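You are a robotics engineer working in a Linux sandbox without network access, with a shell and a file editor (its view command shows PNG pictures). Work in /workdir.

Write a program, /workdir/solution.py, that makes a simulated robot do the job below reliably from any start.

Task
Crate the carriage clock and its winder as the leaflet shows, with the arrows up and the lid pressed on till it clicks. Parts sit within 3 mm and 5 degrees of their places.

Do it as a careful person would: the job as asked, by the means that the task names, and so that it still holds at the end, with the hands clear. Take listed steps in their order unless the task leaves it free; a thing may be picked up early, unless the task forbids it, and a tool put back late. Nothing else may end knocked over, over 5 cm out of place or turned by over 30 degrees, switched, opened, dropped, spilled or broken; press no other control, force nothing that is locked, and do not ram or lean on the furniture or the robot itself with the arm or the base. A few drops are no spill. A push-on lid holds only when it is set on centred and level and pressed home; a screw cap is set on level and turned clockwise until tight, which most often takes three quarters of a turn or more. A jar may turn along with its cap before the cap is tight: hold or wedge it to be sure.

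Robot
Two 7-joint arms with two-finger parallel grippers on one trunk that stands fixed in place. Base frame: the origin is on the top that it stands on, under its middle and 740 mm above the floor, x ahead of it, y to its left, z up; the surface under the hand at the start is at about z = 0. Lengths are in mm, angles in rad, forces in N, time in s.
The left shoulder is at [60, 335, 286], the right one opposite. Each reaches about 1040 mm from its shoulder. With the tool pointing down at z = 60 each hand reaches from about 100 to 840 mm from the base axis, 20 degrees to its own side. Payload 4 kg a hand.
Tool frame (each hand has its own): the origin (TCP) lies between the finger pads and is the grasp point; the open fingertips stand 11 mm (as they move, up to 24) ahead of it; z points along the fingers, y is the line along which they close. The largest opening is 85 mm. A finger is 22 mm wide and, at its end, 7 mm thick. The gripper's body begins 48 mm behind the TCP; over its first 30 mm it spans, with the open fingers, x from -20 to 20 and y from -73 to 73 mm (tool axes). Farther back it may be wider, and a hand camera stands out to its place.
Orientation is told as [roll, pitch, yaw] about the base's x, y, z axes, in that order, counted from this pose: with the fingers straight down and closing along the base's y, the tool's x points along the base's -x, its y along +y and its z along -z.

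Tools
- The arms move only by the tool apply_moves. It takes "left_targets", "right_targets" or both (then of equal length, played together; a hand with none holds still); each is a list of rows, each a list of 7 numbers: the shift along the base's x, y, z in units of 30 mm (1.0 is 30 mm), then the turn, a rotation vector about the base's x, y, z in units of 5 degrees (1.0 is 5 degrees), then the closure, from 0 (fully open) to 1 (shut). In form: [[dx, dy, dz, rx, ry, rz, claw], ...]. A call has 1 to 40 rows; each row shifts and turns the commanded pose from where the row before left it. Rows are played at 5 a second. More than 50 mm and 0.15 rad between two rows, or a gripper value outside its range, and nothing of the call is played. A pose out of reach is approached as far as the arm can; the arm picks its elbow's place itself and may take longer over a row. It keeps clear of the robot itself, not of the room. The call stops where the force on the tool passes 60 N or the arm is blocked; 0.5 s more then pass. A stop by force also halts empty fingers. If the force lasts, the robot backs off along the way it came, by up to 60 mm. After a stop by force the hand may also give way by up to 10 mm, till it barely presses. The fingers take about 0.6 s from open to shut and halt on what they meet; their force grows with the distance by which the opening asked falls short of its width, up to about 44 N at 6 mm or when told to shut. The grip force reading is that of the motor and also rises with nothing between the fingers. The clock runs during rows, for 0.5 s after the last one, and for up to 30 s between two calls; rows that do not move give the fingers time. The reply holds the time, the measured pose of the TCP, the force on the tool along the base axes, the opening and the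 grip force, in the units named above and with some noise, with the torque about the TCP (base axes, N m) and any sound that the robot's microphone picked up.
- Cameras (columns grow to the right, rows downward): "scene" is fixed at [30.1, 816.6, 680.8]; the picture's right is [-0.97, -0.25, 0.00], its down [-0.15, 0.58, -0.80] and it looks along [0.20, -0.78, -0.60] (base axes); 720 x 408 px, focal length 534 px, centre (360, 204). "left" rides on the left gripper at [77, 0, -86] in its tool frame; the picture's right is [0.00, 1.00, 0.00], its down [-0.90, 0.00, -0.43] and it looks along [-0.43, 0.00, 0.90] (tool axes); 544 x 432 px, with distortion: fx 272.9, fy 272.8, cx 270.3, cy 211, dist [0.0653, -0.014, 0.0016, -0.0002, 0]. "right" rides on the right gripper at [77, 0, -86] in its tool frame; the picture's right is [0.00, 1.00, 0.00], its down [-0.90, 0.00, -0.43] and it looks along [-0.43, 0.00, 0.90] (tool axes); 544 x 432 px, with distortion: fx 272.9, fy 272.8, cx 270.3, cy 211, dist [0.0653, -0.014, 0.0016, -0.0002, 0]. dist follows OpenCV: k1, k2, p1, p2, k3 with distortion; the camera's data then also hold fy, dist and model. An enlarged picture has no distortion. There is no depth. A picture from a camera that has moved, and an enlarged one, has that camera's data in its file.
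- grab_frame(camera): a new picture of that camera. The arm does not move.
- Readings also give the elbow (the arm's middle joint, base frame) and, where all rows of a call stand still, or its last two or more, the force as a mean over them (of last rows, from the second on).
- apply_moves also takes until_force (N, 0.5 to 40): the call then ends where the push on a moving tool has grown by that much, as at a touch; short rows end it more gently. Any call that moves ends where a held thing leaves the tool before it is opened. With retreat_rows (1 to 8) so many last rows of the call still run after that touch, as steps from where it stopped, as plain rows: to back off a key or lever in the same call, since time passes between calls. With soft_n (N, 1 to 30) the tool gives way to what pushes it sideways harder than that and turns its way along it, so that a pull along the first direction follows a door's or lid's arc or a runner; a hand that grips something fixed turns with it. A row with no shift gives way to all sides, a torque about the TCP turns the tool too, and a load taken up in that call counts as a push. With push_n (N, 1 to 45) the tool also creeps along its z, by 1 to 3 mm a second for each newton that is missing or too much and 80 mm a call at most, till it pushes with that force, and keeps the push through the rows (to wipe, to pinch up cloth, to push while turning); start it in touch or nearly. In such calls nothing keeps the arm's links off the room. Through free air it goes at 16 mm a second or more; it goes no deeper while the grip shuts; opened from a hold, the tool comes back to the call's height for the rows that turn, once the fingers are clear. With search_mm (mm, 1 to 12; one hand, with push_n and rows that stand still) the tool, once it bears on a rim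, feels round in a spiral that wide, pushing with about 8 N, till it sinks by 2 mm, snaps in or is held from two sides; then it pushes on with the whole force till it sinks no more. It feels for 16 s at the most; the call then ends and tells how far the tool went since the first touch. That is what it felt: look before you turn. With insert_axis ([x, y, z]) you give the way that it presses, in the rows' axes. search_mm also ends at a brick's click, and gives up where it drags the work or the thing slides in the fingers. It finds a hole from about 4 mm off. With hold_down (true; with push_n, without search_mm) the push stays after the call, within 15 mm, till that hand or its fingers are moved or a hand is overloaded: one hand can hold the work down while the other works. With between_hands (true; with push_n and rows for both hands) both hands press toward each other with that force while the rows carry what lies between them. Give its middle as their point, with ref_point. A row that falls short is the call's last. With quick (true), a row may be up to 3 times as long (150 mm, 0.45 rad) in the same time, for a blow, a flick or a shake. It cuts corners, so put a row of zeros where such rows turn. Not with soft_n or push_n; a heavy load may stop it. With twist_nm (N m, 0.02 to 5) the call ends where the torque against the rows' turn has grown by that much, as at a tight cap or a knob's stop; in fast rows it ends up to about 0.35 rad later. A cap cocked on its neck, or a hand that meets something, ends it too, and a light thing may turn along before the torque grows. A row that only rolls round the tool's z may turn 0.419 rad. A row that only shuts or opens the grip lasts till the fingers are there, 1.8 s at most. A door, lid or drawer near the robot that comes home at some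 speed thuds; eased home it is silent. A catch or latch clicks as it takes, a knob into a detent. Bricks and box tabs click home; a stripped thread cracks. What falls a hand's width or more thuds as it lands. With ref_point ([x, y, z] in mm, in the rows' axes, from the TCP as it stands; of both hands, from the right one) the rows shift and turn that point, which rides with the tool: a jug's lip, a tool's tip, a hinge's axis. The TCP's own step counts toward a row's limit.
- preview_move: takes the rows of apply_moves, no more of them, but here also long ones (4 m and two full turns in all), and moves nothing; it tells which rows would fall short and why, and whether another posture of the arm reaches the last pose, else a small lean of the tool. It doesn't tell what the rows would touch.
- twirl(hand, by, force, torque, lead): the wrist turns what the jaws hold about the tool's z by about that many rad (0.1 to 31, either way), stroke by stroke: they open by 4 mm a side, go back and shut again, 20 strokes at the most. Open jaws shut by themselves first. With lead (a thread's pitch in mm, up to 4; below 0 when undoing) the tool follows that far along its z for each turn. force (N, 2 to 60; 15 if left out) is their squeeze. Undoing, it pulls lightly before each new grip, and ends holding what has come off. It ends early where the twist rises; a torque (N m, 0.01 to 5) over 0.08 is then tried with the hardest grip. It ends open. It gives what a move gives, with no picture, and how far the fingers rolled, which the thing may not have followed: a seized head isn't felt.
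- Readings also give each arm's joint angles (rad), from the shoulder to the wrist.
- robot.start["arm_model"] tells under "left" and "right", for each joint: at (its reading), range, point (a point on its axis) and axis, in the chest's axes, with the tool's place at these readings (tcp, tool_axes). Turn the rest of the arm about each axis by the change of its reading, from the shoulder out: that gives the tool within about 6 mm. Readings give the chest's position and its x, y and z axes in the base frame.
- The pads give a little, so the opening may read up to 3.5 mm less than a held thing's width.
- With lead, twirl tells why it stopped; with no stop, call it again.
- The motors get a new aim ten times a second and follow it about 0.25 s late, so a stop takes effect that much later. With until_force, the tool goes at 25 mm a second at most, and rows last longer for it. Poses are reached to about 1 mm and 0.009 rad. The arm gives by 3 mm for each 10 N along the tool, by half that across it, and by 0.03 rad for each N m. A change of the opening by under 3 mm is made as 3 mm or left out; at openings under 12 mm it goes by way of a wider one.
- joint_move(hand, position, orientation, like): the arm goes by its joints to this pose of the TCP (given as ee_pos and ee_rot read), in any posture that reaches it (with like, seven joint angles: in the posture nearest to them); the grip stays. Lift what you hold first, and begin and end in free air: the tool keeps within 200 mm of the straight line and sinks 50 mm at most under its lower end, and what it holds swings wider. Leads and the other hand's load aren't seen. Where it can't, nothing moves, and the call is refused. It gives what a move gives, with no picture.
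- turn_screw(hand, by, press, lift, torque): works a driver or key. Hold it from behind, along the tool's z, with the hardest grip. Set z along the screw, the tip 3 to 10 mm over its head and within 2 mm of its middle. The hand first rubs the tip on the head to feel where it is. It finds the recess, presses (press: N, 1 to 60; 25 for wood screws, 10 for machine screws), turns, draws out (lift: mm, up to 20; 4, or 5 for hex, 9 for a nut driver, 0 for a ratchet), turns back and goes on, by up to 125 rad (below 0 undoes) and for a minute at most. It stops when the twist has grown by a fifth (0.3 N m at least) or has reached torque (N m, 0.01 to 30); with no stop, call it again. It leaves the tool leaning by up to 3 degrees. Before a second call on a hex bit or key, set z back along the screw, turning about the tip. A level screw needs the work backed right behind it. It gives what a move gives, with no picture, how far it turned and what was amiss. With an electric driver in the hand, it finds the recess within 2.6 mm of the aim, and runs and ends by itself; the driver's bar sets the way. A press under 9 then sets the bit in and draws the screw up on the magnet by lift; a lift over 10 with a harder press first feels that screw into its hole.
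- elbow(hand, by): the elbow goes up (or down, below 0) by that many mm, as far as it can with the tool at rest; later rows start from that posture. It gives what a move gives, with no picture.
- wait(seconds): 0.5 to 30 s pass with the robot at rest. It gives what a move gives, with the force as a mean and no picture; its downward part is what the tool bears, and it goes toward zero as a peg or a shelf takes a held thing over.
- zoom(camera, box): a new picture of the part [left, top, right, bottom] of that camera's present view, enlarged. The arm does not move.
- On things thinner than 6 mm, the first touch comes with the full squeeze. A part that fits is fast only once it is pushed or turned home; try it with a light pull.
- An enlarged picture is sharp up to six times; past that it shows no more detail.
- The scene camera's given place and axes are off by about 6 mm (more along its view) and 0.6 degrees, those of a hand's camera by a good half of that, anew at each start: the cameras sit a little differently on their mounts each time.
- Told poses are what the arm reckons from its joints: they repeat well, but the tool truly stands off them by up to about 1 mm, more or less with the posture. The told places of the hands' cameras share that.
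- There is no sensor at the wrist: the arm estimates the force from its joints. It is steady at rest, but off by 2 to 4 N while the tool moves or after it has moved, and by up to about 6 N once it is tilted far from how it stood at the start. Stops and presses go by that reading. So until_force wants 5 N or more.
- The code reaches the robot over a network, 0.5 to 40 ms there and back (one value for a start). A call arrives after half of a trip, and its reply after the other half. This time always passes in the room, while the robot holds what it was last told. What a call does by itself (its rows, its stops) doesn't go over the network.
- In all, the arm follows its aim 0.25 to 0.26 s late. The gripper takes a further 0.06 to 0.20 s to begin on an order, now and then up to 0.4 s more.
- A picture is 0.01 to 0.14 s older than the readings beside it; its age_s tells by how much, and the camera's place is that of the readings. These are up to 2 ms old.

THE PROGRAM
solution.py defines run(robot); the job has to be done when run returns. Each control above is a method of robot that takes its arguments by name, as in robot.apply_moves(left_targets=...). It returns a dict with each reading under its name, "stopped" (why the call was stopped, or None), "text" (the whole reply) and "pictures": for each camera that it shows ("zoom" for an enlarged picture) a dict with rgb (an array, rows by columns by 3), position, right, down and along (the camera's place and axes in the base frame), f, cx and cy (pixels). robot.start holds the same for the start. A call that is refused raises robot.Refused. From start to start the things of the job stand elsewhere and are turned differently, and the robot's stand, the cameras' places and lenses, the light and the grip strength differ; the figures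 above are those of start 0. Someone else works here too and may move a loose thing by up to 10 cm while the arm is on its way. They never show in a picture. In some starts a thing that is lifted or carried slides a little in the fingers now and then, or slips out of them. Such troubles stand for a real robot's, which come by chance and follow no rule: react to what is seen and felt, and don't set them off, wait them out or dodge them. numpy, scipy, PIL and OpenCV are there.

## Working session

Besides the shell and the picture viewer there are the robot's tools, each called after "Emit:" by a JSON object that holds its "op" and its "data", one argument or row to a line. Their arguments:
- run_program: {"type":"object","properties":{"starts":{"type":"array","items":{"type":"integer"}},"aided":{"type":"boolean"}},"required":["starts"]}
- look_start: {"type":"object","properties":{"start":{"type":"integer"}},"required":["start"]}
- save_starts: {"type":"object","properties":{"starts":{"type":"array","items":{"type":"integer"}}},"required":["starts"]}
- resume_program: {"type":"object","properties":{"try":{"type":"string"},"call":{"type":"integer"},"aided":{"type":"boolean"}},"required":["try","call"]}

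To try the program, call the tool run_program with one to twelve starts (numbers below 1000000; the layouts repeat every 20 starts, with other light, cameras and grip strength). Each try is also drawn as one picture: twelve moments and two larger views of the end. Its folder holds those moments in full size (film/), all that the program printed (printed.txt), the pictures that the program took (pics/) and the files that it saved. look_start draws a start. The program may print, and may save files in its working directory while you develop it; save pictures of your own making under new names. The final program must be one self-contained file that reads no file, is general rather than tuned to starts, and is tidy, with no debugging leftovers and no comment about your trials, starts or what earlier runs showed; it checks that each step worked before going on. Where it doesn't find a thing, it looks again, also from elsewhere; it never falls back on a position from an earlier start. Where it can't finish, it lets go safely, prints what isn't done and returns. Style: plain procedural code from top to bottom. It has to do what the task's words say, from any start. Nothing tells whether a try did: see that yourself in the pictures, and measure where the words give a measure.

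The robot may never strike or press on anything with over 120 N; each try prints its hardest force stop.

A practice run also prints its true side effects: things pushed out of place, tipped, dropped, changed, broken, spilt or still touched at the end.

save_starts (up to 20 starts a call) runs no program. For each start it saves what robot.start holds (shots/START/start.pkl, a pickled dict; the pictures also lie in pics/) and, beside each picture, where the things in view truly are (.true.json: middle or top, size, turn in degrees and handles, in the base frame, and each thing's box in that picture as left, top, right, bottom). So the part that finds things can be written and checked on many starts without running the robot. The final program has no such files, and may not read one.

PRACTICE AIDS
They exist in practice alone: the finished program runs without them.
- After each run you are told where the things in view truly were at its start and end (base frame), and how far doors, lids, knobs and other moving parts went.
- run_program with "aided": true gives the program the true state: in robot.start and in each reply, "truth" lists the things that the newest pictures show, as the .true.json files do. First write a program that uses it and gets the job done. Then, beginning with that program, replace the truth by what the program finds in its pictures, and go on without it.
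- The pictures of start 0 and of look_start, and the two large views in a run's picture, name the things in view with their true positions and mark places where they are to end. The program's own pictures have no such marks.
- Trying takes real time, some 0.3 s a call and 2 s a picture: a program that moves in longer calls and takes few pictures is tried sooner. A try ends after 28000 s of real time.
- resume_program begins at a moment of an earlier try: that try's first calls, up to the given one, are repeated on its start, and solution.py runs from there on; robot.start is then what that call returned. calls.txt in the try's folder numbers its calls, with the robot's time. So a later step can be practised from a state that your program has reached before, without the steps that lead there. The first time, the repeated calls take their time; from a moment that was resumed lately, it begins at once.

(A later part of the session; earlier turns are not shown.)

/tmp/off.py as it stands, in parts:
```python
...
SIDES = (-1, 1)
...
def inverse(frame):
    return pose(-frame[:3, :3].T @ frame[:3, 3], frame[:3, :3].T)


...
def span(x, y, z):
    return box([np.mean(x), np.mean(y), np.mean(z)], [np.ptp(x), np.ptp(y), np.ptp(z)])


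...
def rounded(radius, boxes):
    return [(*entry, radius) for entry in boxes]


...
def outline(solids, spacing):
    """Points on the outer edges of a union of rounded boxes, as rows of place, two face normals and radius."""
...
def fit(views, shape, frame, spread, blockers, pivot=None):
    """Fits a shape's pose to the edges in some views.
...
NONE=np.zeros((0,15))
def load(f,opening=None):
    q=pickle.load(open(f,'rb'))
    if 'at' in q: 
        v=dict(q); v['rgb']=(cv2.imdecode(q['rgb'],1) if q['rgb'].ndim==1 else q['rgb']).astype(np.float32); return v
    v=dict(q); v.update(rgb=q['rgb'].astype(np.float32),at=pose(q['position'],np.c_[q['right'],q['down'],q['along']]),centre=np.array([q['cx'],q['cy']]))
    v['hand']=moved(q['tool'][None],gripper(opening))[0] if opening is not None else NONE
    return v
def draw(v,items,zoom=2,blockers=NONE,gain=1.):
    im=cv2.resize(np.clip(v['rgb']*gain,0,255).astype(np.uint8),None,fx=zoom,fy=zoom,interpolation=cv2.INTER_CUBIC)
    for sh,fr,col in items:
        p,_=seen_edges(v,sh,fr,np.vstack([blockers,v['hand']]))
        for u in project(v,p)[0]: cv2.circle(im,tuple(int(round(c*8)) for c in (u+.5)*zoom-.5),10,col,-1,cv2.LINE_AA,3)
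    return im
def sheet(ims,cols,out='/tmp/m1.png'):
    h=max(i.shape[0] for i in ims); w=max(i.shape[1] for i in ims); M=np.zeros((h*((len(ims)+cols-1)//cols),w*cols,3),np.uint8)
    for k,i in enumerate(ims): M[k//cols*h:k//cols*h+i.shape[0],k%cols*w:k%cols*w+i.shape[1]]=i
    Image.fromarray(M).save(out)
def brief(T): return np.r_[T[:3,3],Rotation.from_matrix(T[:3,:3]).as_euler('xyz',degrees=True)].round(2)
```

Emit:
{"op": "run_program", "data": {
  "starts": [21,23,25,26,27,30,31,33,34,35,38,39],
  "aided": true
}}

```text
start 21: the program ran to its end; ended at 29 s after 23 calls; force stops 0; side effects: none; picture: runs/013_start21/film.png
truly, at the start (base frame, mm): foam bed middle [306.0, -12.0, 29.0], turned -125.0 degrees; carriage clock middle [431.0, 213.0, 50.0], turned -34.0 degrees; clock winder middle [250.0, 125.0, 43.0], turned -90.0 degrees; foam cap middle [148.0, -35.0, 20.0], turned -34.0 degrees; corner post middle [435.0, -50.0, 78.0], turned -90.0 degrees; corner post middle [435.0, 15.0, 78.0], turned -90.0 degrees; corner post middle [435.0, 80.0, 78.0], turned -90.0 degrees; corner post middle [435.0, 145.0, 78.0], turned -90.0 degrees; long panel middle [450.0, -430.0, 61.0], turned -90.0 degrees; short panel middle [450.0, -575.0, 61.0], turned -90.0 degrees; long panel middle [395.0, -430.0, 61.0], turned -90.0 degrees; short panel middle [395.0, -575.0, 61.0], turned -90.0 degrees; crate lid middle [218.0, -487.0, 31.0], turned 48.0 degrees; crate base middle [335.0, -220.0, 37.0], turned -90.0 degrees; crate job board middle [335.0, -220.0, 15.0], turned -90.0 degrees; crate leaflet middle [614.0, -219.0, 133.0], turned -89.0 degrees
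truly, at the end (base frame, mm): foam bed middle [306.0, -12.0, 29.0], turned -125.0 degrees; carriage clock middle [431.0, 213.0, 50.0], turned -34.0 degrees; clock winder middle [250.0, 125.0, 43.0], turned -90.0 degrees; foam cap middle [148.0, -35.0, 20.0], turned -34.0 degrees; corner post middle [435.0, -50.0, 78.0], turned -90.0 degrees; corner post middle [435.0, 15.0, 78.0], turned -90.0 degrees; corner post middle [435.0, 80.0, 78.0], turned -90.0 degrees; corner post middle [435.0, 145.0, 78.0], turned -90.0 degrees; long panel middle [450.0, -430.0, 61.0], turned -90.0 degrees; long panel middle [395.0, -430.0, 61.0], turned -90.0 degrees; crate lid middle [218.0, -487.0, 31.0], turned 48.0 degrees; crate base middle [335.0, -220.0, 37.0], turned -90.0 degrees; crate job board middle [335.0, -220.0, 15.0], turned -90.0 degrees; crate leaflet middle [614.0, -219.0, 133.0], turned -89.0 degrees; towel middle [322.0, 436.0, 21.0], its own corners [[286.0, 409.0, 3.0], [372.0, 331.0, 3.0], [351.0, 592.0, 5.0], [188.0, 437.0, 4.0]], 30% lying open
['left', 'left', 'right', 'left', 'left', True, 'left', True, 'right']

start 23: the program ran to its end; ended at 47 s after 29 calls; force stops 0; side effects: none; picture: runs/013_start23/film.png
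truly, at the start (base frame, mm): foam bed middle [340.0, 240.0, 29.0], turned -90.0 degrees; carriage clock middle [551.0, 387.0, 20.0], turned -100.0 degrees; clock winder middle [250.0, 375.0, 43.0], turned -90.0 degrees; foam cap middle [164.0, 136.0, 22.0], turned -169.0 degrees; corner post middle [435.0, 200.0, 78.0], turned -90.0 degrees; corner post middle [435.0, 265.0, 78.0], turned -90.0 degrees; corner post middle [435.0, 330.0, 78.0], turned -90.0 degrees; corner post middle [435.0, 395.0, 78.0], turned -90.0 degrees; long panel middle [450.0, -180.0, 61.0], turned -90.0 degrees; short panel middle [450.0, -325.0, 61.0], turned -90.0 degrees; long panel middle [395.0, -180.0, 61.0], turned -90.0 degrees; short panel middle [395.0, -325.0, 61.0], turned -90.0 degrees; crate lid middle [278.0, -278.0, 31.0], turned 165.0 degrees; crate leaflet middle [616.0, -52.0, 133.0], turned -90.0 degrees; crate base middle [335.0, 30.0, 37.0], turned -90.0 degrees; crate job board middle [335.0, 30.0, 15.0], turned -90.0 degrees
truly, at the end (base frame, mm): foam bed middle [340.0, 240.0, 29.0], turned -90.0 degrees; carriage clock middle [551.0, 387.0, 20.0], turned -100.0 degrees; clock winder middle [250.0, 375.0, 43.0], turned -90.0 degrees; foam cap middle [164.0, 136.0, 22.0], turned -169.0 degrees; corner post middle [435.0, 200.0, 78.0], turned -90.0 degrees; corner post middle [435.0, 265.0, 78.0], turned -90.0 degrees; corner post middle [435.0, 330.0, 78.0], turned -90.0 degrees; corner post middle [435.0, 395.0, 78.0], turned -90.0 degrees; long panel middle [450.0, -180.0, 61.0], turned -90.0 degrees; short panel middle [450.0, -325.0, 61.0], turned -90.0 degrees; long panel middle [395.0, -180.0, 61.0], turned -90.0 degrees; short panel middle [395.0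, -325.0, 61.0], turned -90.0 degrees; crate lid middle [278.0, -278.0, 31.0], turned 165.0 degrees; crate base middle [335.0, 30.0, 37.0], turned -90.0 degrees; crate job board middle [335.0, 30.0, 15.0], turned -90.0 degrees; crate leaflet middle [616.0, -52.0, 133.0], turned -90.0 degrees
['right', 'right', 'right', 'right', 'right', True, 'left', True, 'right']

start 25: the program ran to its end; ended at 36 s after 27 calls; force stops 0; side effects: none; picture: runs/013_start25/film.png
truly, at the start (base frame, mm): foam bed middle [273.0, 256.0, 29.0], turned 50.0 degrees; carriage clock middle [329.0, 538.0, 20.0], turned -13.0 degrees; clock winder middle [200.0, 375.0, 43.0], turned -90.0 degrees; foam cap middle [95.0, 165.0, 20.0], turned 128.0 degrees; corner post middle [385.0, 200.0, 78.0], turned -90.0 degrees; corner post middle [385.0, 265.0, 78.0], turned -90.0 degrees; corner post middle [385.0, 330.0, 78.0], turned -90.0 degrees; corner post middle [385.0, 395.0, 78.0], turned -90.0 degrees; long panel middle [400.0, -180.0, 61.0], turned -90.0 degrees; short panel middle [400.0, -325.0, 61.0], turned -90.0 degrees; long panel middle [345.0, -180.0, 61.0], turned -90.0 degrees; short panel middle [345.0, -325.0, 61.0], turned -90.0 degrees; crate lid middle [214.0, -331.0, 31.0], turned -64.0 degrees; crate base middle [285.0, 30.0, 37.0], turned -90.0 degrees; crate leaflet middle [556.0, 33.0, 133.0], turned -91.0 degrees; crate job board middle [285.0, 30.0, 15.0], turned -90.0 degrees
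truly, at the end (base frame, mm): foam bed middle [273.0, 256.0, 29.0], turned 50.0 degrees; carriage clock middle [329.0, 538.0, 20.0], turned -13.0 degrees; clock winder middle [200.0, 375.0, 43.0], turned -90.0 degrees; foam cap middle [95.0, 165.0, 20.0], turned 128.0 degrees; corner post middle [385.0, 200.0, 78.0], turned -90.0 degrees; corner post middle [385.0, 265.0, 78.0], turned -90.0 degrees; corner post middle [385.0, 330.0, 78.0], turned -90.0 degrees; corner post middle [385.0, 395.0, 78.0], turned -90.0 degrees; long panel middle [400.0, -180.0, 61.0], turned -90.0 degrees; short panel middle [400.0, -325.0, 61.0], turned -90.0 degrees; long panel middle [345.0, -180.0, 61.0], turned -90.0 degrees; short panel middle [345.0, -325.0, 61.0], turned -90.0 degrees; crate lid middle [214.0, -331.0, 31.0], turned -64.0 degrees; crate base middle [285.0, 30.0, 37.0], turned -90.0 degrees; crate job board middle [285.0, 30.0, 15.0], turned -90.0 degrees; crate leaflet middle [556.0, 33.0, 133.0], turned -91.0 degrees
['right', 'left', 'right', 'left', 'left', True, 'left', True, 'right']

start 26: the program ran to its end; ended at 36 s after 25 calls; force stops 0; side effects: none; picture: runs/013_start26/film.png
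truly, at the start (base frame, mm): foam bed middle [305.0, 332.0, 29.0], turned -88.0 degrees; carriage clock middle [255.0, 629.0, 20.0], turned -155.0 degrees; foam cap middle [109.0, 111.0, 20.0], turned 85.0 degrees; corner post middle [385.0, 300.0, 78.0], turned -90.0 degrees; corner post middle [385.0, 365.0, 78.0], turned -90.0 degrees; corner post middle [385.0, 430.0, 78.0], turned -90.0 degrees; corner post middle [385.0, 495.0, 78.0], turned -90.0 degrees; long panel middle [400.0, -80.0, 61.0], turned -90.0 degrees; short panel middle [400.0, -225.0, 61.0], turned -90.0 degrees; long panel middle [345.0, -80.0, 61.0], turned -90.0 degrees; short panel middle [345.0, -225.0, 61.0], turned -90.0 degrees; crate lid middle [141.0, -185.0, 31.0], turned -165.0 degrees; towel middle [272.0, 786.0, 21.0], its own corners [[236.0, 759.0, 3.0], [322.0, 681.0, 3.0], [301.0, 942.0, 5.0], [138.0, 787.0, 4.0]], 30% lying open; crate base middle [285.0, 130.0, 37.0], turned -90.0 degrees; crate leaflet middle [556.0, 143.0, 133.0], turned -91.0 degrees; crate job board middle [285.0, 130.0, 15.0], turned -90.0 degrees
truly, at the end (base frame, mm): foam bed middle [305.0, 332.0, 29.0], turned -88.0 degrees; carriage clock middle [255.0, 629.0, 20.0], turned -155.0 degrees; foam cap middle [109.0, 111.0, 20.0], turned 85.0 degrees; corner post middle [385.0, 300.0, 78.0], turned -90.0 degrees; corner post middle [385.0, 365.0, 78.0], turned -90.0 degrees; corner post middle [385.0, 430.0, 78.0], turned -90.0 degrees; corner post middle [385.0, 495.0, 78.0], turned -90.0 degrees; long panel middle [400.0, -80.0, 61.0], turned -90.0 degrees; short panel middle [400.0, -225.0, 61.0], turned -90.0 degrees; long panel middle [345.0, -80.0, 61.0], turned -90.0 degrees; short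 panel middle [345.0, -225.0, 61.0], turned -90.0 degrees; crate lid middle [141.0, -185.0, 31.0], turned -165.0 degrees; crate base middle [285.0, 130.0, 37.0], turned -90.0 degrees; crate job board middle [285.0, 130.0, 15.0], turned -90.0 degrees; crate leaflet middle [556.0, 143.0, 133.0], turned -91.0 degrees; towel middle [272.0, 786.0, 21.0], its own corners [[236.0, 759.0, 3.0], [322.0, 681.0, 3.0], [301.0, 942.0, 5.0], [138.0, 787.0, 4.0]], 30% lying open
['right', 'left', 'right', 'left', 'left', True, 'left', True, 'right']

start 27: the program ran to its end; ended at 40 s after 27 calls; force stops 0; side effects: none; picture: runs/013_start27/film.png
truly, at the start (base frame, mm): foam bed middle [369.0, 201.0, 29.0], turned -77.0 degrees; carriage clock middle [311.0, 323.0, 50.0], turned -17.0 degrees; clock winder middle [250.0, 325.0, 43.0], turned -90.0 degrees; foam cap middle [172.0, 28.0, 23.0], turned -90.0 degrees; corner post middle [435.0, 150.0, 78.0], turned -90.0 degrees; corner post middle [435.0, 215.0, 78.0], turned -90.0 degrees; corner post middle [435.0, 280.0, 78.0], turned -90.0 degrees; corner post middle [435.0, 345.0, 78.0], turned -90.0 degrees; long panel middle [450.0, -230.0, 61.0], turned -90.0 degrees; short panel middle [450.0, -375.0, 61.0], turned -90.0 degrees; long panel middle [395.0, -230.0, 61.0], turned -90.0 degrees; short panel middle [395.0, -375.0, 61.0], turned -90.0 degrees; crate lid middle [239.0, -342.0, 31.0], turned 115.0 degrees; crate leaflet middle [611.0, -15.0, 133.0], turned -90.0 degrees; crate base middle [335.0, -20.0, 37.0], turned -90.0 degrees; crate job board middle [335.0, -20.0, 15.0], turned -90.0 degrees
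truly, at the end (base frame, mm): foam bed middle [369.0, 201.0, 29.0], turned -77.0 degrees; carriage clock middle [311.0, 323.0, 50.0], turned -17.0 degrees; clock winder middle [250.0, 325.0, 43.0], turned -90.0 degrees; foam cap middle [172.0, 28.0, 23.0], turned -90.0 degrees; corner post middle [435.0, 150.0, 78.0], turned -90.0 degrees; corner post middle [435.0, 215.0, 78.0], turned -90.0 degrees; corner post middle [435.0, 280.0, 78.0], turned -90.0 degrees; corner post middle [435.0, 345.0, 78.0], turned -90.0 degrees; long panel middle [450.0, -230.0, 61.0], turned -90.0 degrees; short panel middle [450.0, -375.0, 61.0], turned -90.0 degrees; long panel middle [395.0, -230.0, 61.0], turned -90.0 degrees; short panel middle [395.0, -375.0, 61.0], turned -90.0 degrees; crate lid middle [239.0, -342.0, 31.0], turned 115.0 degrees; crate base middle [335.0, -20.0, 37.0], turned -90.0 degrees; crate job board middle [335.0, -20.0, 15.0], turned -90.0 degrees; crate leaflet middle [611.0, -15.0, 133.0], turned -90.0 degrees
['right', 'left', 'right', 'right', 'right', True, 'left', True, 'right']

start 30: the program ran to its end; ended at 35 s after 26 calls; force stops 0; side effects: none; picture: runs/013_start30/film.png
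truly, at the start (base frame, mm): foam bed middle [360.0, 407.0, 29.0], turned 110.0 degrees; carriage clock middle [386.0, 520.0, 50.0], turned 104.0 degrees; clock winder middle [250.0, 525.0, 43.0], turned -90.0 degrees; foam cap middle [192.0, 369.0, 26.0], turned -102.0 degrees; corner post middle [435.0, 350.0, 78.0], turned -90.0 degrees; corner post middle [435.0, 415.0, 78.0], turned -90.0 degrees; corner post middle [435.0, 480.0, 78.0], turned -90.0 degrees; corner post middle [435.0, 545.0, 78.0], turned -90.0 degrees; long panel middle [450.0, -30.0, 61.0], turned -90.0 degrees; short panel middle [450.0, -175.0, 61.0], turned -90.0 degrees; long panel middle [395.0, -30.0, 61.0], turned -90.0 degrees; short panel middle [395.0, -175.0, 61.0], turned -90.0 degrees; crate lid middle [215.0, -144.0, 31.0], turned 48.0 degrees; crate base middle [335.0, 180.0, 37.0], turned -90.0 degrees; crate job board middle [335.0, 180.0, 15.0], turned -90.0 degrees; crate leaflet middle [615.0, 180.0, 133.0], turned -90.0 degrees
truly, at the end (base frame, mm): foam bed middle [360.0, 407.0, 29.0], turned 110.0 degrees; carriage clock middle [386.0, 520.0, 50.0], turned 104.0 degrees; clock winder middle [250.0, 525.0, 43.0], turned -90.0 degrees; foam cap middle [192.0, 369.0, 26.0], turned -102.0 degrees; corner post middle [435.0, 350.0, 78.0], turned -90.0 degrees; corner post middle [435.0, 415.0, 78.0], turned -90.0 degrees; corner post middle [435.0, 480.0, 78.0], turned -90.0 degrees; corner post middle [435.0, 545.0, 78.0], turned -90.0 degrees; long panel middle [450.0, -30.0, 61.0], turned -90.0 degrees; long panel middle [395.0, -30.0, 61.0], turned -90.0 degrees; short panel middle [395.0, -175.0, 61.0], turned -90.0 degrees; crate lid middle [215.0, -144.0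, 31.0], turned 48.0 degrees; crate base middle [335.0, 180.0, 37.0], turned -90.0 degrees; crate job board middle [335.0, 180.0, 15.0], turned -90.0 degrees; crate leaflet middle [615.0, 180.0, 133.0], turned -90.0 degrees; towel middle [322.0, 836.0, 21.0], its own corners [[286.0, 809.0, 3.0], [372.0, 731.0, 3.0], [351.0, 992.0, 5.0], [188.0, 837.0, 4.0]], 30% lying open
['right', 'left', 'right', 'left', 'left', True, 'left', True, 'right']

start 31: the program ran to its end; ended at 44 s after 28 calls; force stops 0; side effects: none; picture: runs/013_start31/film.png
truly, at the start (base frame, mm): foam bed middle [474.0, 111.0, 29.0], turned -93.0 degrees; carriage clock middle [372.0, 599.0, 44.0], turned -110.0 degrees; clock winder middle [250.0, 475.0, 43.0], turned -90.0 degrees; foam cap middle [172.0, 246.0, 24.0], turned 14.0 degrees; corner post middle [435.0, 300.0, 78.0], turned -90.0 degrees; corner post middle [435.0, 365.0, 78.0], turned -90.0 degrees; corner post middle [435.0, 430.0, 78.0], turned -90.0 degrees; corner post middle [435.0, 495.0, 78.0], turned -90.0 degrees; long panel middle [450.0, -80.0, 61.0], turned -90.0 degrees; short panel middle [450.0, -225.0, 61.0], turned -90.0 degrees; long panel middle [395.0, -80.0, 61.0], turned -90.0 degrees; short panel middle [395.0, -225.0, 61.0], turned -90.0 degrees; crate lid middle [245.0, -223.0, 31.0], turned 141.0 degrees; crate leaflet middle [615.0, 130.0, 133.0], turned -90.0 degrees; crate base middle [335.0, 130.0, 37.0], turned -90.0 degrees; crate job board middle [335.0, 130.0, 15.0], turned -90.0 degrees
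truly, at the end (base frame, mm): foam bed middle [474.0, 111.0, 29.0], turned -93.0 degrees; carriage clock middle [372.0, 599.0, 44.0], turned -110.0 degrees; clock winder middle [250.0, 475.0, 43.0], turned -90.0 degrees; foam cap middle [172.0, 246.0, 24.0], turned 14.0 degrees; corner post middle [435.0, 300.0, 78.0], turned -90.0 degrees; corner post middle [435.0, 365.0, 78.0], turned -90.0 degrees; corner post middle [435.0, 430.0, 78.0], turned -90.0 degrees; corner post middle [435.0, 495.0, 78.0], turned -90.0 degrees; long panel middle [450.0, -80.0, 61.0], turned -90.0 degrees; short panel middle [450.0, -225.0, 61.0], turned -90.0 degrees; long panel middle [395.0, -80.0, 61.0], turned -90.0 degrees; crate lid middle [245.0, -223.0, 31.0], turned 141.0 degrees; crate base middle [335.0, 130.0, 37.0], turned -90.0 degrees; crate job board middle [335.0, 130.0, 15.0], turned -90.0 degrees; crate leaflet middle [615.0, 130.0, 133.0], turned -90.0 degrees; towel middle [322.0, 786.0, 21.0], its own corners [[286.0, 759.0, 3.0], [372.0, 681.0, 3.0], [351.0, 942.0, 5.0], [188.0, 787.0, 4.0]], 30% lying open
['left', 'left', 'right', 'left', 'left', True, 'left', True, 'right']

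start 33: the program ran to its end; ended at 43 s after 28 calls; force stops 0; side effects: none; picture: runs/013_start33/film.png
truly, at the start (base frame, mm): foam bed middle [459.0, 39.0, 29.0], turned 89.0 degrees; carriage clock middle [388.0, 240.0, 50.0], turned 90.0 degrees; clock winder middle [250.0, 325.0, 43.0], turned -90.0 degrees; foam cap middle [160.0, -2.0, 20.0], turned 90.0 degrees; corner post middle [435.0, 150.0, 78.0], turned -90.0 degrees; corner post middle [435.0, 215.0, 78.0], turned -90.0 degrees; corner post middle [435.0, 280.0, 78.0], turned -90.0 degrees; corner post middle [435.0, 345.0, 78.0], turned -90.0 degrees; long panel middle [450.0, -230.0, 61.0], turned -90.0 degrees; short panel middle [450.0, -375.0, 61.0], turned -90.0 degrees; long panel middle [395.0, -230.0, 61.0], turned -90.0 degrees; short panel middle [395.0, -375.0, 61.0], turned -90.0 degrees; crate lid middle [257.0, -328.0, 31.0], turned -42.0 degrees; crate leaflet middle [615.0, -20.0, 133.0], turned -90.0 degrees; crate base middle [335.0, -20.0, 37.0], turned -90.0 degrees; crate job board middle [335.0, -20.0, 15.0], turned -90.0 degrees
truly, at the end (base frame, mm): foam bed middle [459.0, 39.0, 29.0], turned 89.0 degrees; carriage clock middle [388.0, 240.0, 50.0], turned 90.0 degrees; clock winder middle [250.0, 325.0, 43.0], turned -90.0 degrees; foam cap middle [160.0, -2.0, 20.0], turned 90.0 degrees; corner post middle [435.0, 150.0, 78.0], turned -90.0 degrees; corner post middle [435.0, 215.0, 78.0], turned -90.0 degrees; corner post middle [435.0, 280.0, 78.0], turned -90.0 degrees; corner post middle [435.0, 345.0, 78.0], turned -90.0 degrees; long panel middle [450.0, -230.0, 61.0], turned -90.0 degrees; short panel middle [450.0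, -375.0, 61.0], turned -90.0 degrees; long panel middle [395.0, -230.0, 61.0], turned -90.0 degrees; short panel middle [395.0, -375.0, 61.0], turned -90.0 degrees; crate lid middle [257.0, -328.0, 31.0], turned -42.0 degrees; crate base middle [335.0, -20.0, 37.0], turned -90.0 degrees; crate job board middle [335.0, -20.0, 15.0], turned -90.0 degrees; crate leaflet middle [615.0, -20.0, 133.0], turned -90.0 degrees
['right', 'left', 'right', 'right', 'right', True, 'left', True, 'right']

start 34: the program ran to its end; ended at 35 s after 24 calls; force stops 0; side effects: none; picture: runs/013_start34/film.png
truly, at the start (base frame, mm): foam bed middle [327.0, 207.0, 29.0], turned 0.0 degrees; carriage clock middle [548.0, 304.0, 20.0], turned 77.0 degrees; clock winder middle [250.0, 325.0, 43.0], turned -90.0 degrees; foam cap middle [190.0, 130.0, 26.0], turned -70.0 degrees; corner post middle [435.0, 150.0, 78.0], turned -90.0 degrees; corner post middle [435.0, 215.0, 78.0], turned -90.0 degrees; corner post middle [435.0, 280.0, 78.0], turned -90.0 degrees; corner post middle [435.0, 345.0, 78.0], turned -90.0 degrees; long panel middle [450.0, -230.0, 61.0], turned -90.0 degrees; short panel middle [450.0, -375.0, 61.0], turned -90.0 degrees; long panel middle [395.0, -230.0, 61.0], turned -90.0 degrees; short panel middle [395.0, -375.0, 61.0], turned -90.0 degrees; crate lid middle [231.0, -350.0, 31.0], turned -16.0 degrees; crate base middle [335.0, -20.0, 37.0], turned -90.0 degrees; crate job board middle [335.0, -20.0, 15.0], turned -90.0 degrees; crate leaflet middle [608.0, 32.0, 133.0], turned -91.0 degrees
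truly, at the end (base frame, mm): foam bed middle [327.0, 207.0, 29.0], turned 0.0 degrees; carriage clock middle [548.0, 304.0, 20.0], turned 77.0 degrees; clock winder middle [250.0, 325.0, 43.0], turned -90.0 degrees; foam cap middle [190.0, 130.0, 26.0], turned -70.0 degrees; corner post middle [435.0, 150.0, 78.0], turned -90.0 degrees; corner post middle [435.0, 215.0, 78.0], turned -90.0 degrees; corner post middle [435.0, 280.0, 78.0], turned -90.0 degrees; corner post middle [435.0, 345.0, 78.0], turned -90.0 degrees; long panel middle [450.0, -230.0, 61.0], turned -90.0 degrees; long panel middle [395.0, -230.0, 61.0], turned -90.0 degrees; short panel middle [395.0, -375.0, 61.0], turned -90.0 degrees; crate lid middle [231.0, -350.0, 31.0], turned -16.0 degrees; crate base middle [335.0, -20.0, 37.0], turned -90.0 degrees; crate job board middle [335.0, -20.0, 15.0], turned -90.0 degrees; crate leaflet middle [608.0, 32.0, 133.0], turned -91.0 degrees; towel middle [322.0, 636.0, 21.0], its own corners [[286.0, 609.0, 3.0], [372.0, 531.0, 3.0], [351.0, 792.0, 5.0], [188.0, 637.0, 4.0]], 30% lying open
['right', 'left', 'right', 'left', 'left', True, 'left', True, 'right']

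start 35: the program ran to its end; ended at 35 s after 26 calls; force stops 0; side effects: none; picture: runs/013_start35/film.png
truly, at the start (base frame, mm): foam bed middle [340.0, -110.0, 29.0], turned -90.0 degrees; carriage clock middle [305.0, 4.0, 50.0], turned 21.0 degrees; clock winder middle [250.0, 25.0, 43.0], turned -90.0 degrees; foam cap middle [142.0, -122.0, 19.0], turned 175.0 degrees; corner post middle [435.0, -150.0, 78.0], turned -90.0 degrees; corner post middle [435.0, -85.0, 78.0], turned -90.0 degrees; corner post middle [435.0, -20.0, 78.0], turned -90.0 degrees; corner post middle [435.0, 45.0, 78.0], turned -90.0 degrees; long panel middle [450.0, -530.0, 61.0], turned -90.0 degrees; short panel middle [450.0, -675.0, 61.0], turned -90.0 degrees; long panel middle [395.0, -530.0, 61.0], turned -90.0 degrees; short panel middle [395.0, -675.0, 61.0], turned -90.0 degrees; crate lid middle [195.0, -577.0, 31.0], turned 75.0 degrees; crate base middle [335.0, -320.0, 37.0], turned -90.0 degrees; crate job board middle [335.0, -320.0, 15.0], turned -90.0 degrees; crate leaflet middle [606.0, -300.0, 133.0], turned -89.0 degrees
truly, at the end (base frame, mm): foam bed middle [340.0, -110.0, 29.0], turned -90.0 degrees; carriage clock middle [305.0, 4.0, 50.0], turned 21.0 degrees; clock winder middle [250.0, 25.0, 43.0], turned -90.0 degrees; foam cap middle [142.0, -122.0, 19.0], turned 175.0 degrees; corner post middle [435.0, -150.0, 78.0], turned -90.0 degrees; corner post middle [435.0, -85.0, 78.0], turned -90.0 degrees; corner post middle [435.0, -20.0, 78.0], turned -90.0 degrees; corner post middle [435.0, 45.0, 78.0], turned -90.0 degrees; long panel middle [450.0, -530.0, 61.0], turned -90.0 degrees; short panel middle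 [450.0, -675.0, 61.0], turned -90.0 degrees; long panel middle [395.0, -530.0, 61.0], turned -90.0 degrees; short panel middle [395.0, -675.0, 61.0], turned -90.0 degrees; crate lid middle [195.0, -577.0, 31.0], turned 75.0 degrees; crate base middle [335.0, -320.0, 37.0], turned -90.0 degrees; crate job board middle [335.0, -320.0, 15.0], turned -90.0 degrees; crate leaflet middle [606.0, -300.0, 133.0], turned -89.0 degrees
['left', 'left', 'right', 'left', 'right', True, 'left', True, 'right']

start 38: the program ran to its end; ended at 36 s after 26 calls; force stops 0; side effects: none; picture: runs/013_start38/film.png
truly, at the start (base frame, mm): foam bed middle [340.0, 390.0, 29.0], turned -90.0 degrees; carriage clock middle [435.0, 681.0, 20.0], turned -154.0 degrees; clock winder middle [250.0, 525.0, 43.0], turned -90.0 degrees; foam cap middle [212.0, 239.0, 26.0], turned -111.0 degrees; corner post middle [435.0, 350.0, 78.0], turned -90.0 degrees; corner post middle [435.0, 415.0, 78.0], turned -90.0 degrees; corner post middle [435.0, 480.0, 78.0], turned -90.0 degrees; corner post middle [435.0, 545.0, 78.0], turned -90.0 degrees; long panel middle [450.0, -30.0, 61.0], turned -90.0 degrees; short panel middle [450.0, -175.0, 61.0], turned -90.0 degrees; long panel middle [395.0, -30.0, 61.0], turned -90.0 degrees; short panel middle [395.0, -175.0, 61.0], turned -90.0 degrees; crate lid middle [213.0, -148.0, 31.0], turned -46.0 degrees; crate base middle [335.0, 180.0, 37.0], turned -90.0 degrees; crate job board middle [335.0, 180.0, 15.0], turned -90.0 degrees; crate leaflet middle [613.0, 168.0, 133.0], turned -89.0 degrees
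truly, at the end (base frame, mm): foam bed middle [340.0, 390.0, 29.0], turned -90.0 degrees; carriage clock middle [435.0, 681.0, 20.0], turned -154.0 degrees; clock winder middle [250.0, 525.0, 43.0], turned -90.0 degrees; foam cap middle [212.0, 239.0, 26.0], turned -111.0 degrees; corner post middle [435.0, 350.0, 78.0], turned -90.0 degrees; corner post middle [435.0, 415.0, 78.0], turned -90.0 degrees; corner post middle [435.0, 480.0, 78.0], turned -90.0 degrees; corner post middle [435.0, 545.0, 78.0], turned -90.0 degrees; long panel middle [450.0, -30.0, 61.0], turned -90.0 degrees; long panel middle [395.0, -30.0, 61.0], turned -90.0 degrees; short panel middle [395.0, -175.0, 61.0], turned -90.0 degrees; crate lid middle [213.0, -148.0, 31.0], turned -46.0 degrees; crate base middle [335.0, 180.0, 37.0], turned -90.0 degrees; crate job board middle [335.0, 180.0, 15.0], turned -90.0 degrees; crate leaflet middle [613.0, 168.0, 133.0], turned -89.0 degrees; towel middle [322.0, 836.0, 21.0], its own corners [[286.0, 809.0, 3.0], [372.0, 731.0, 3.0], [351.0, 992.0, 5.0], [188.0, 837.0, 4.0]], 30% lying open
['right', 'left', 'right', 'right', 'right', True, 'left', True, 'right']

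start 39: the program ran to its end; ended at 55 s after 31 calls; force stops 0; side effects: none; picture: runs/013_start39/film.png
truly, at the start (base frame, mm): foam bed middle [262.0, 233.0, 29.0], turned 29.0 degrees; carriage clock middle [466.0, 467.0, 43.0], turned -175.0 degrees; clock winder middle [200.0, 375.0, 43.0], turned -90.0 degrees; foam cap middle [103.0, 198.0, 21.0], turned 138.0 degrees; corner post middle [385.0, 200.0, 78.0], turned -90.0 degrees; corner post middle [385.0, 265.0, 78.0], turned -90.0 degrees; corner post middle [385.0, 330.0, 78.0], turned -90.0 degrees; corner post middle [385.0, 395.0, 78.0], turned -90.0 degrees; long panel middle [400.0, -180.0, 61.0], turned -90.0 degrees; short panel middle [400.0, -325.0, 61.0], turned -90.0 degrees; long panel middle [345.0, -180.0, 61.0], turned -90.0 degrees; short panel middle [345.0, -325.0, 61.0], turned -90.0 degrees; crate lid middle [204.0, -279.0, 31.0], turned 106.0 degrees; crate base middle [285.0, 30.0, 37.0], turned -90.0 degrees; crate leaflet middle [562.0, 24.0, 133.0], turned -89.0 degrees; crate job board middle [285.0, 30.0, 15.0], turned -90.0 degrees
truly, at the end (base frame, mm): foam bed middle [262.0, 233.0, 29.0], turned 29.0 degrees; carriage clock middle [466.0, 467.0, 43.0], turned -175.0 degrees; clock winder middle [200.0, 375.0, 43.0], turned -90.0 degrees; foam cap middle [103.0, 198.0, 21.0], turned 138.0 degrees; corner post middle [385.0, 200.0, 78.0], turned -90.0 degrees; corner post middle [385.0, 265.0, 78.0], turned -90.0 degrees; corner post middle [385.0, 330.0, 78.0], turned -90.0 degrees; corner post middle [385.0, 395.0, 78.0], turned -90.0 degrees; long panel middle [400.0, -180.0, 61.0], turned -90.0 degrees; short panel middle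 [400.0, -325.0, 61.0], turned -90.0 degrees; long panel middle [345.0, -180.0, 61.0], turned -90.0 degrees; short panel middle [345.0, -325.0, 61.0], turned -90.0 degrees; crate lid middle [204.0, -279.0, 31.0], turned 106.0 degrees; crate base middle [285.0, 30.0, 37.0], turned -90.0 degrees; crate job board middle [285.0, 30.0, 15.0], turned -90.0 degrees; crate leaflet middle [562.0, 24.0, 133.0], turned -89.0 degrees
['right', 'right', 'right', 'right', 'right', True, 'left', True, 'right']
```

```bash
cd /workdir; cat > /tmp/t6.py <<'E'
exec(open('/tmp/off.py').read())
ims=[]
for s in (23,34,25,39):
    for n in ('first_left','first_right','s0','s1','s2'):
        ims.append(cv2.resize(load(f'runs/013_start{s}/{n}.pkl')['rgb'].astype(np.uint8),None,fx=.72,fy=.72,interpolation=cv2.INTER_AREA))
sheet(ims,5)
ims=[]
for s in (21,23,25,26,27,30):
    v=load(f'runs/013_start{s}/fing_left.pkl'); ims.append((255*(v['rgb']/255)**.7).astype(np.uint8)); print(v['f'],v['centre'],v['opening'])
sheet(ims,3,'/tmp/m2.png')
print([t for t in json.load(open('shots/3/pics/000_scene.true.json'))['things'] if 'leaflet' in t['name']])
E
python3 /tmp/t6.py
```

```text
461.0 [274.6  74.1] 85.1
459.8 [275.4  75.2] 85.1
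458.5 [273.1  76.1] 85.2
459.8 [272.2  75.2] 85.2
458.5 [274.7  76.1] 85.0
458.5 [273.1  76.1] 85.3
[{'name': 'crate leaflet', 'centre': [616.0, -52.0, 133.0], 'size': [420.0, 193.0, 265.0], 'yaw': -90.0, 'tilt': 0, 'foot_top_z': [0.0, 265.0], 'box': [240, 95, 347, 230]}]
```

View /tmp/m1.png

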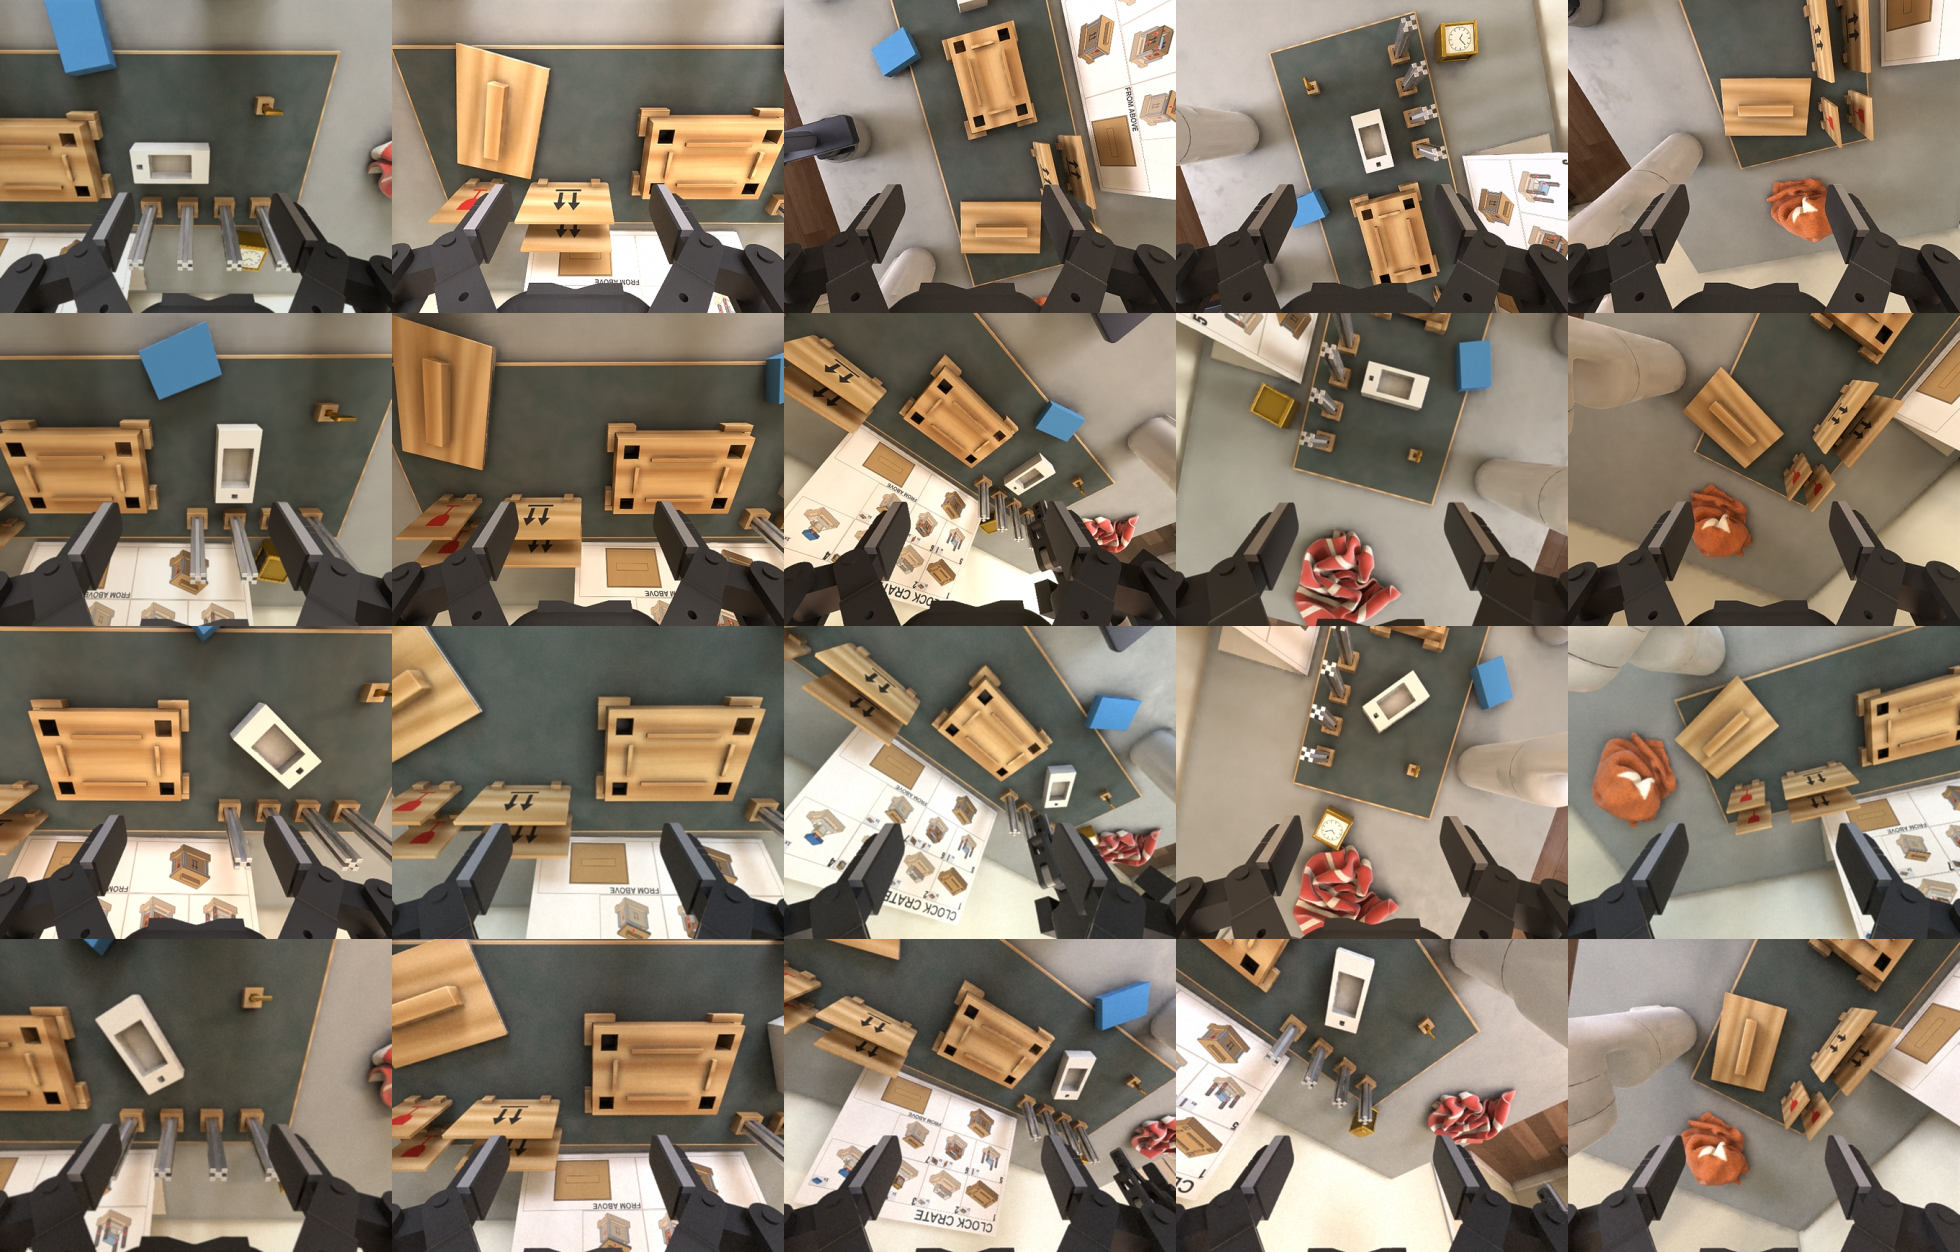

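View /tmp/m2.png

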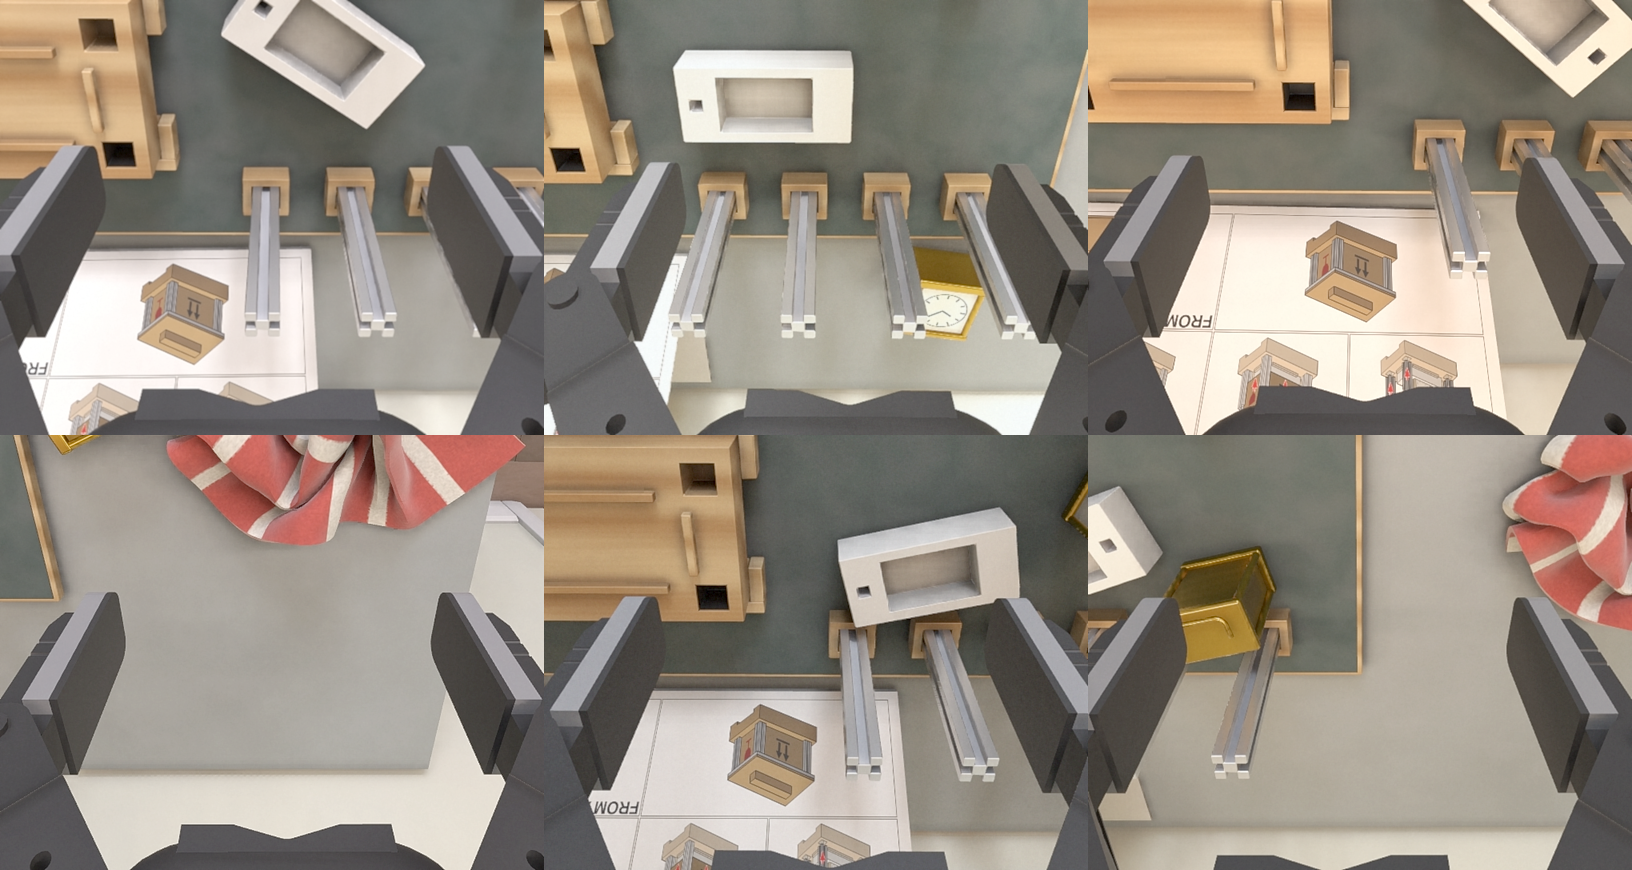

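```bash
cd /workdir; cat > /tmp/t6.py <<'E'
exec(open('/tmp/off.py').read())
h=42.55; tip=11
F=dict(size=(22,100,38),solids=rounded(0,[span((-11,11),(s*h,s*(h+7.5)),(tip-37.5,tip)) for s in SIDES]))
F['edges']=outline(F['solids'],2)
ims=[]
for s,hd in ((26,'left'),(30,'left'),(26,'right')):
    v=load(f'runs/013_start{s}/fing_{hd}.pkl'); v['hand']=NONE; v['rgb']=(255*(v['rgb']/255)**.6)
    T,sup,n=fit([v],F,v['tool'],(2.5,2.5,2.5,.3,.3,.3),NONE,v['tool']); print(brief(inverse(v['tool'])@T),sup,n,v['f'])
    im=draw(v,[(F,T,(255,0,255))],4); ims.append(np.hstack([im[520:1420,:620],]))
sheet(ims,3)
E
python3 /tmp/t6.py
```

```text
[-3.21  1.69  2.74  0.09  0.05  0.16] 0.61715704 183 459.8
[-1.16 -3.86 -2.81 -0.01  0.   -0.04] 0.6789569 167 458.5
[-2.57  1.55  3.   -0.16  0.02 -0.01] 0.56126314 182 457.2
```

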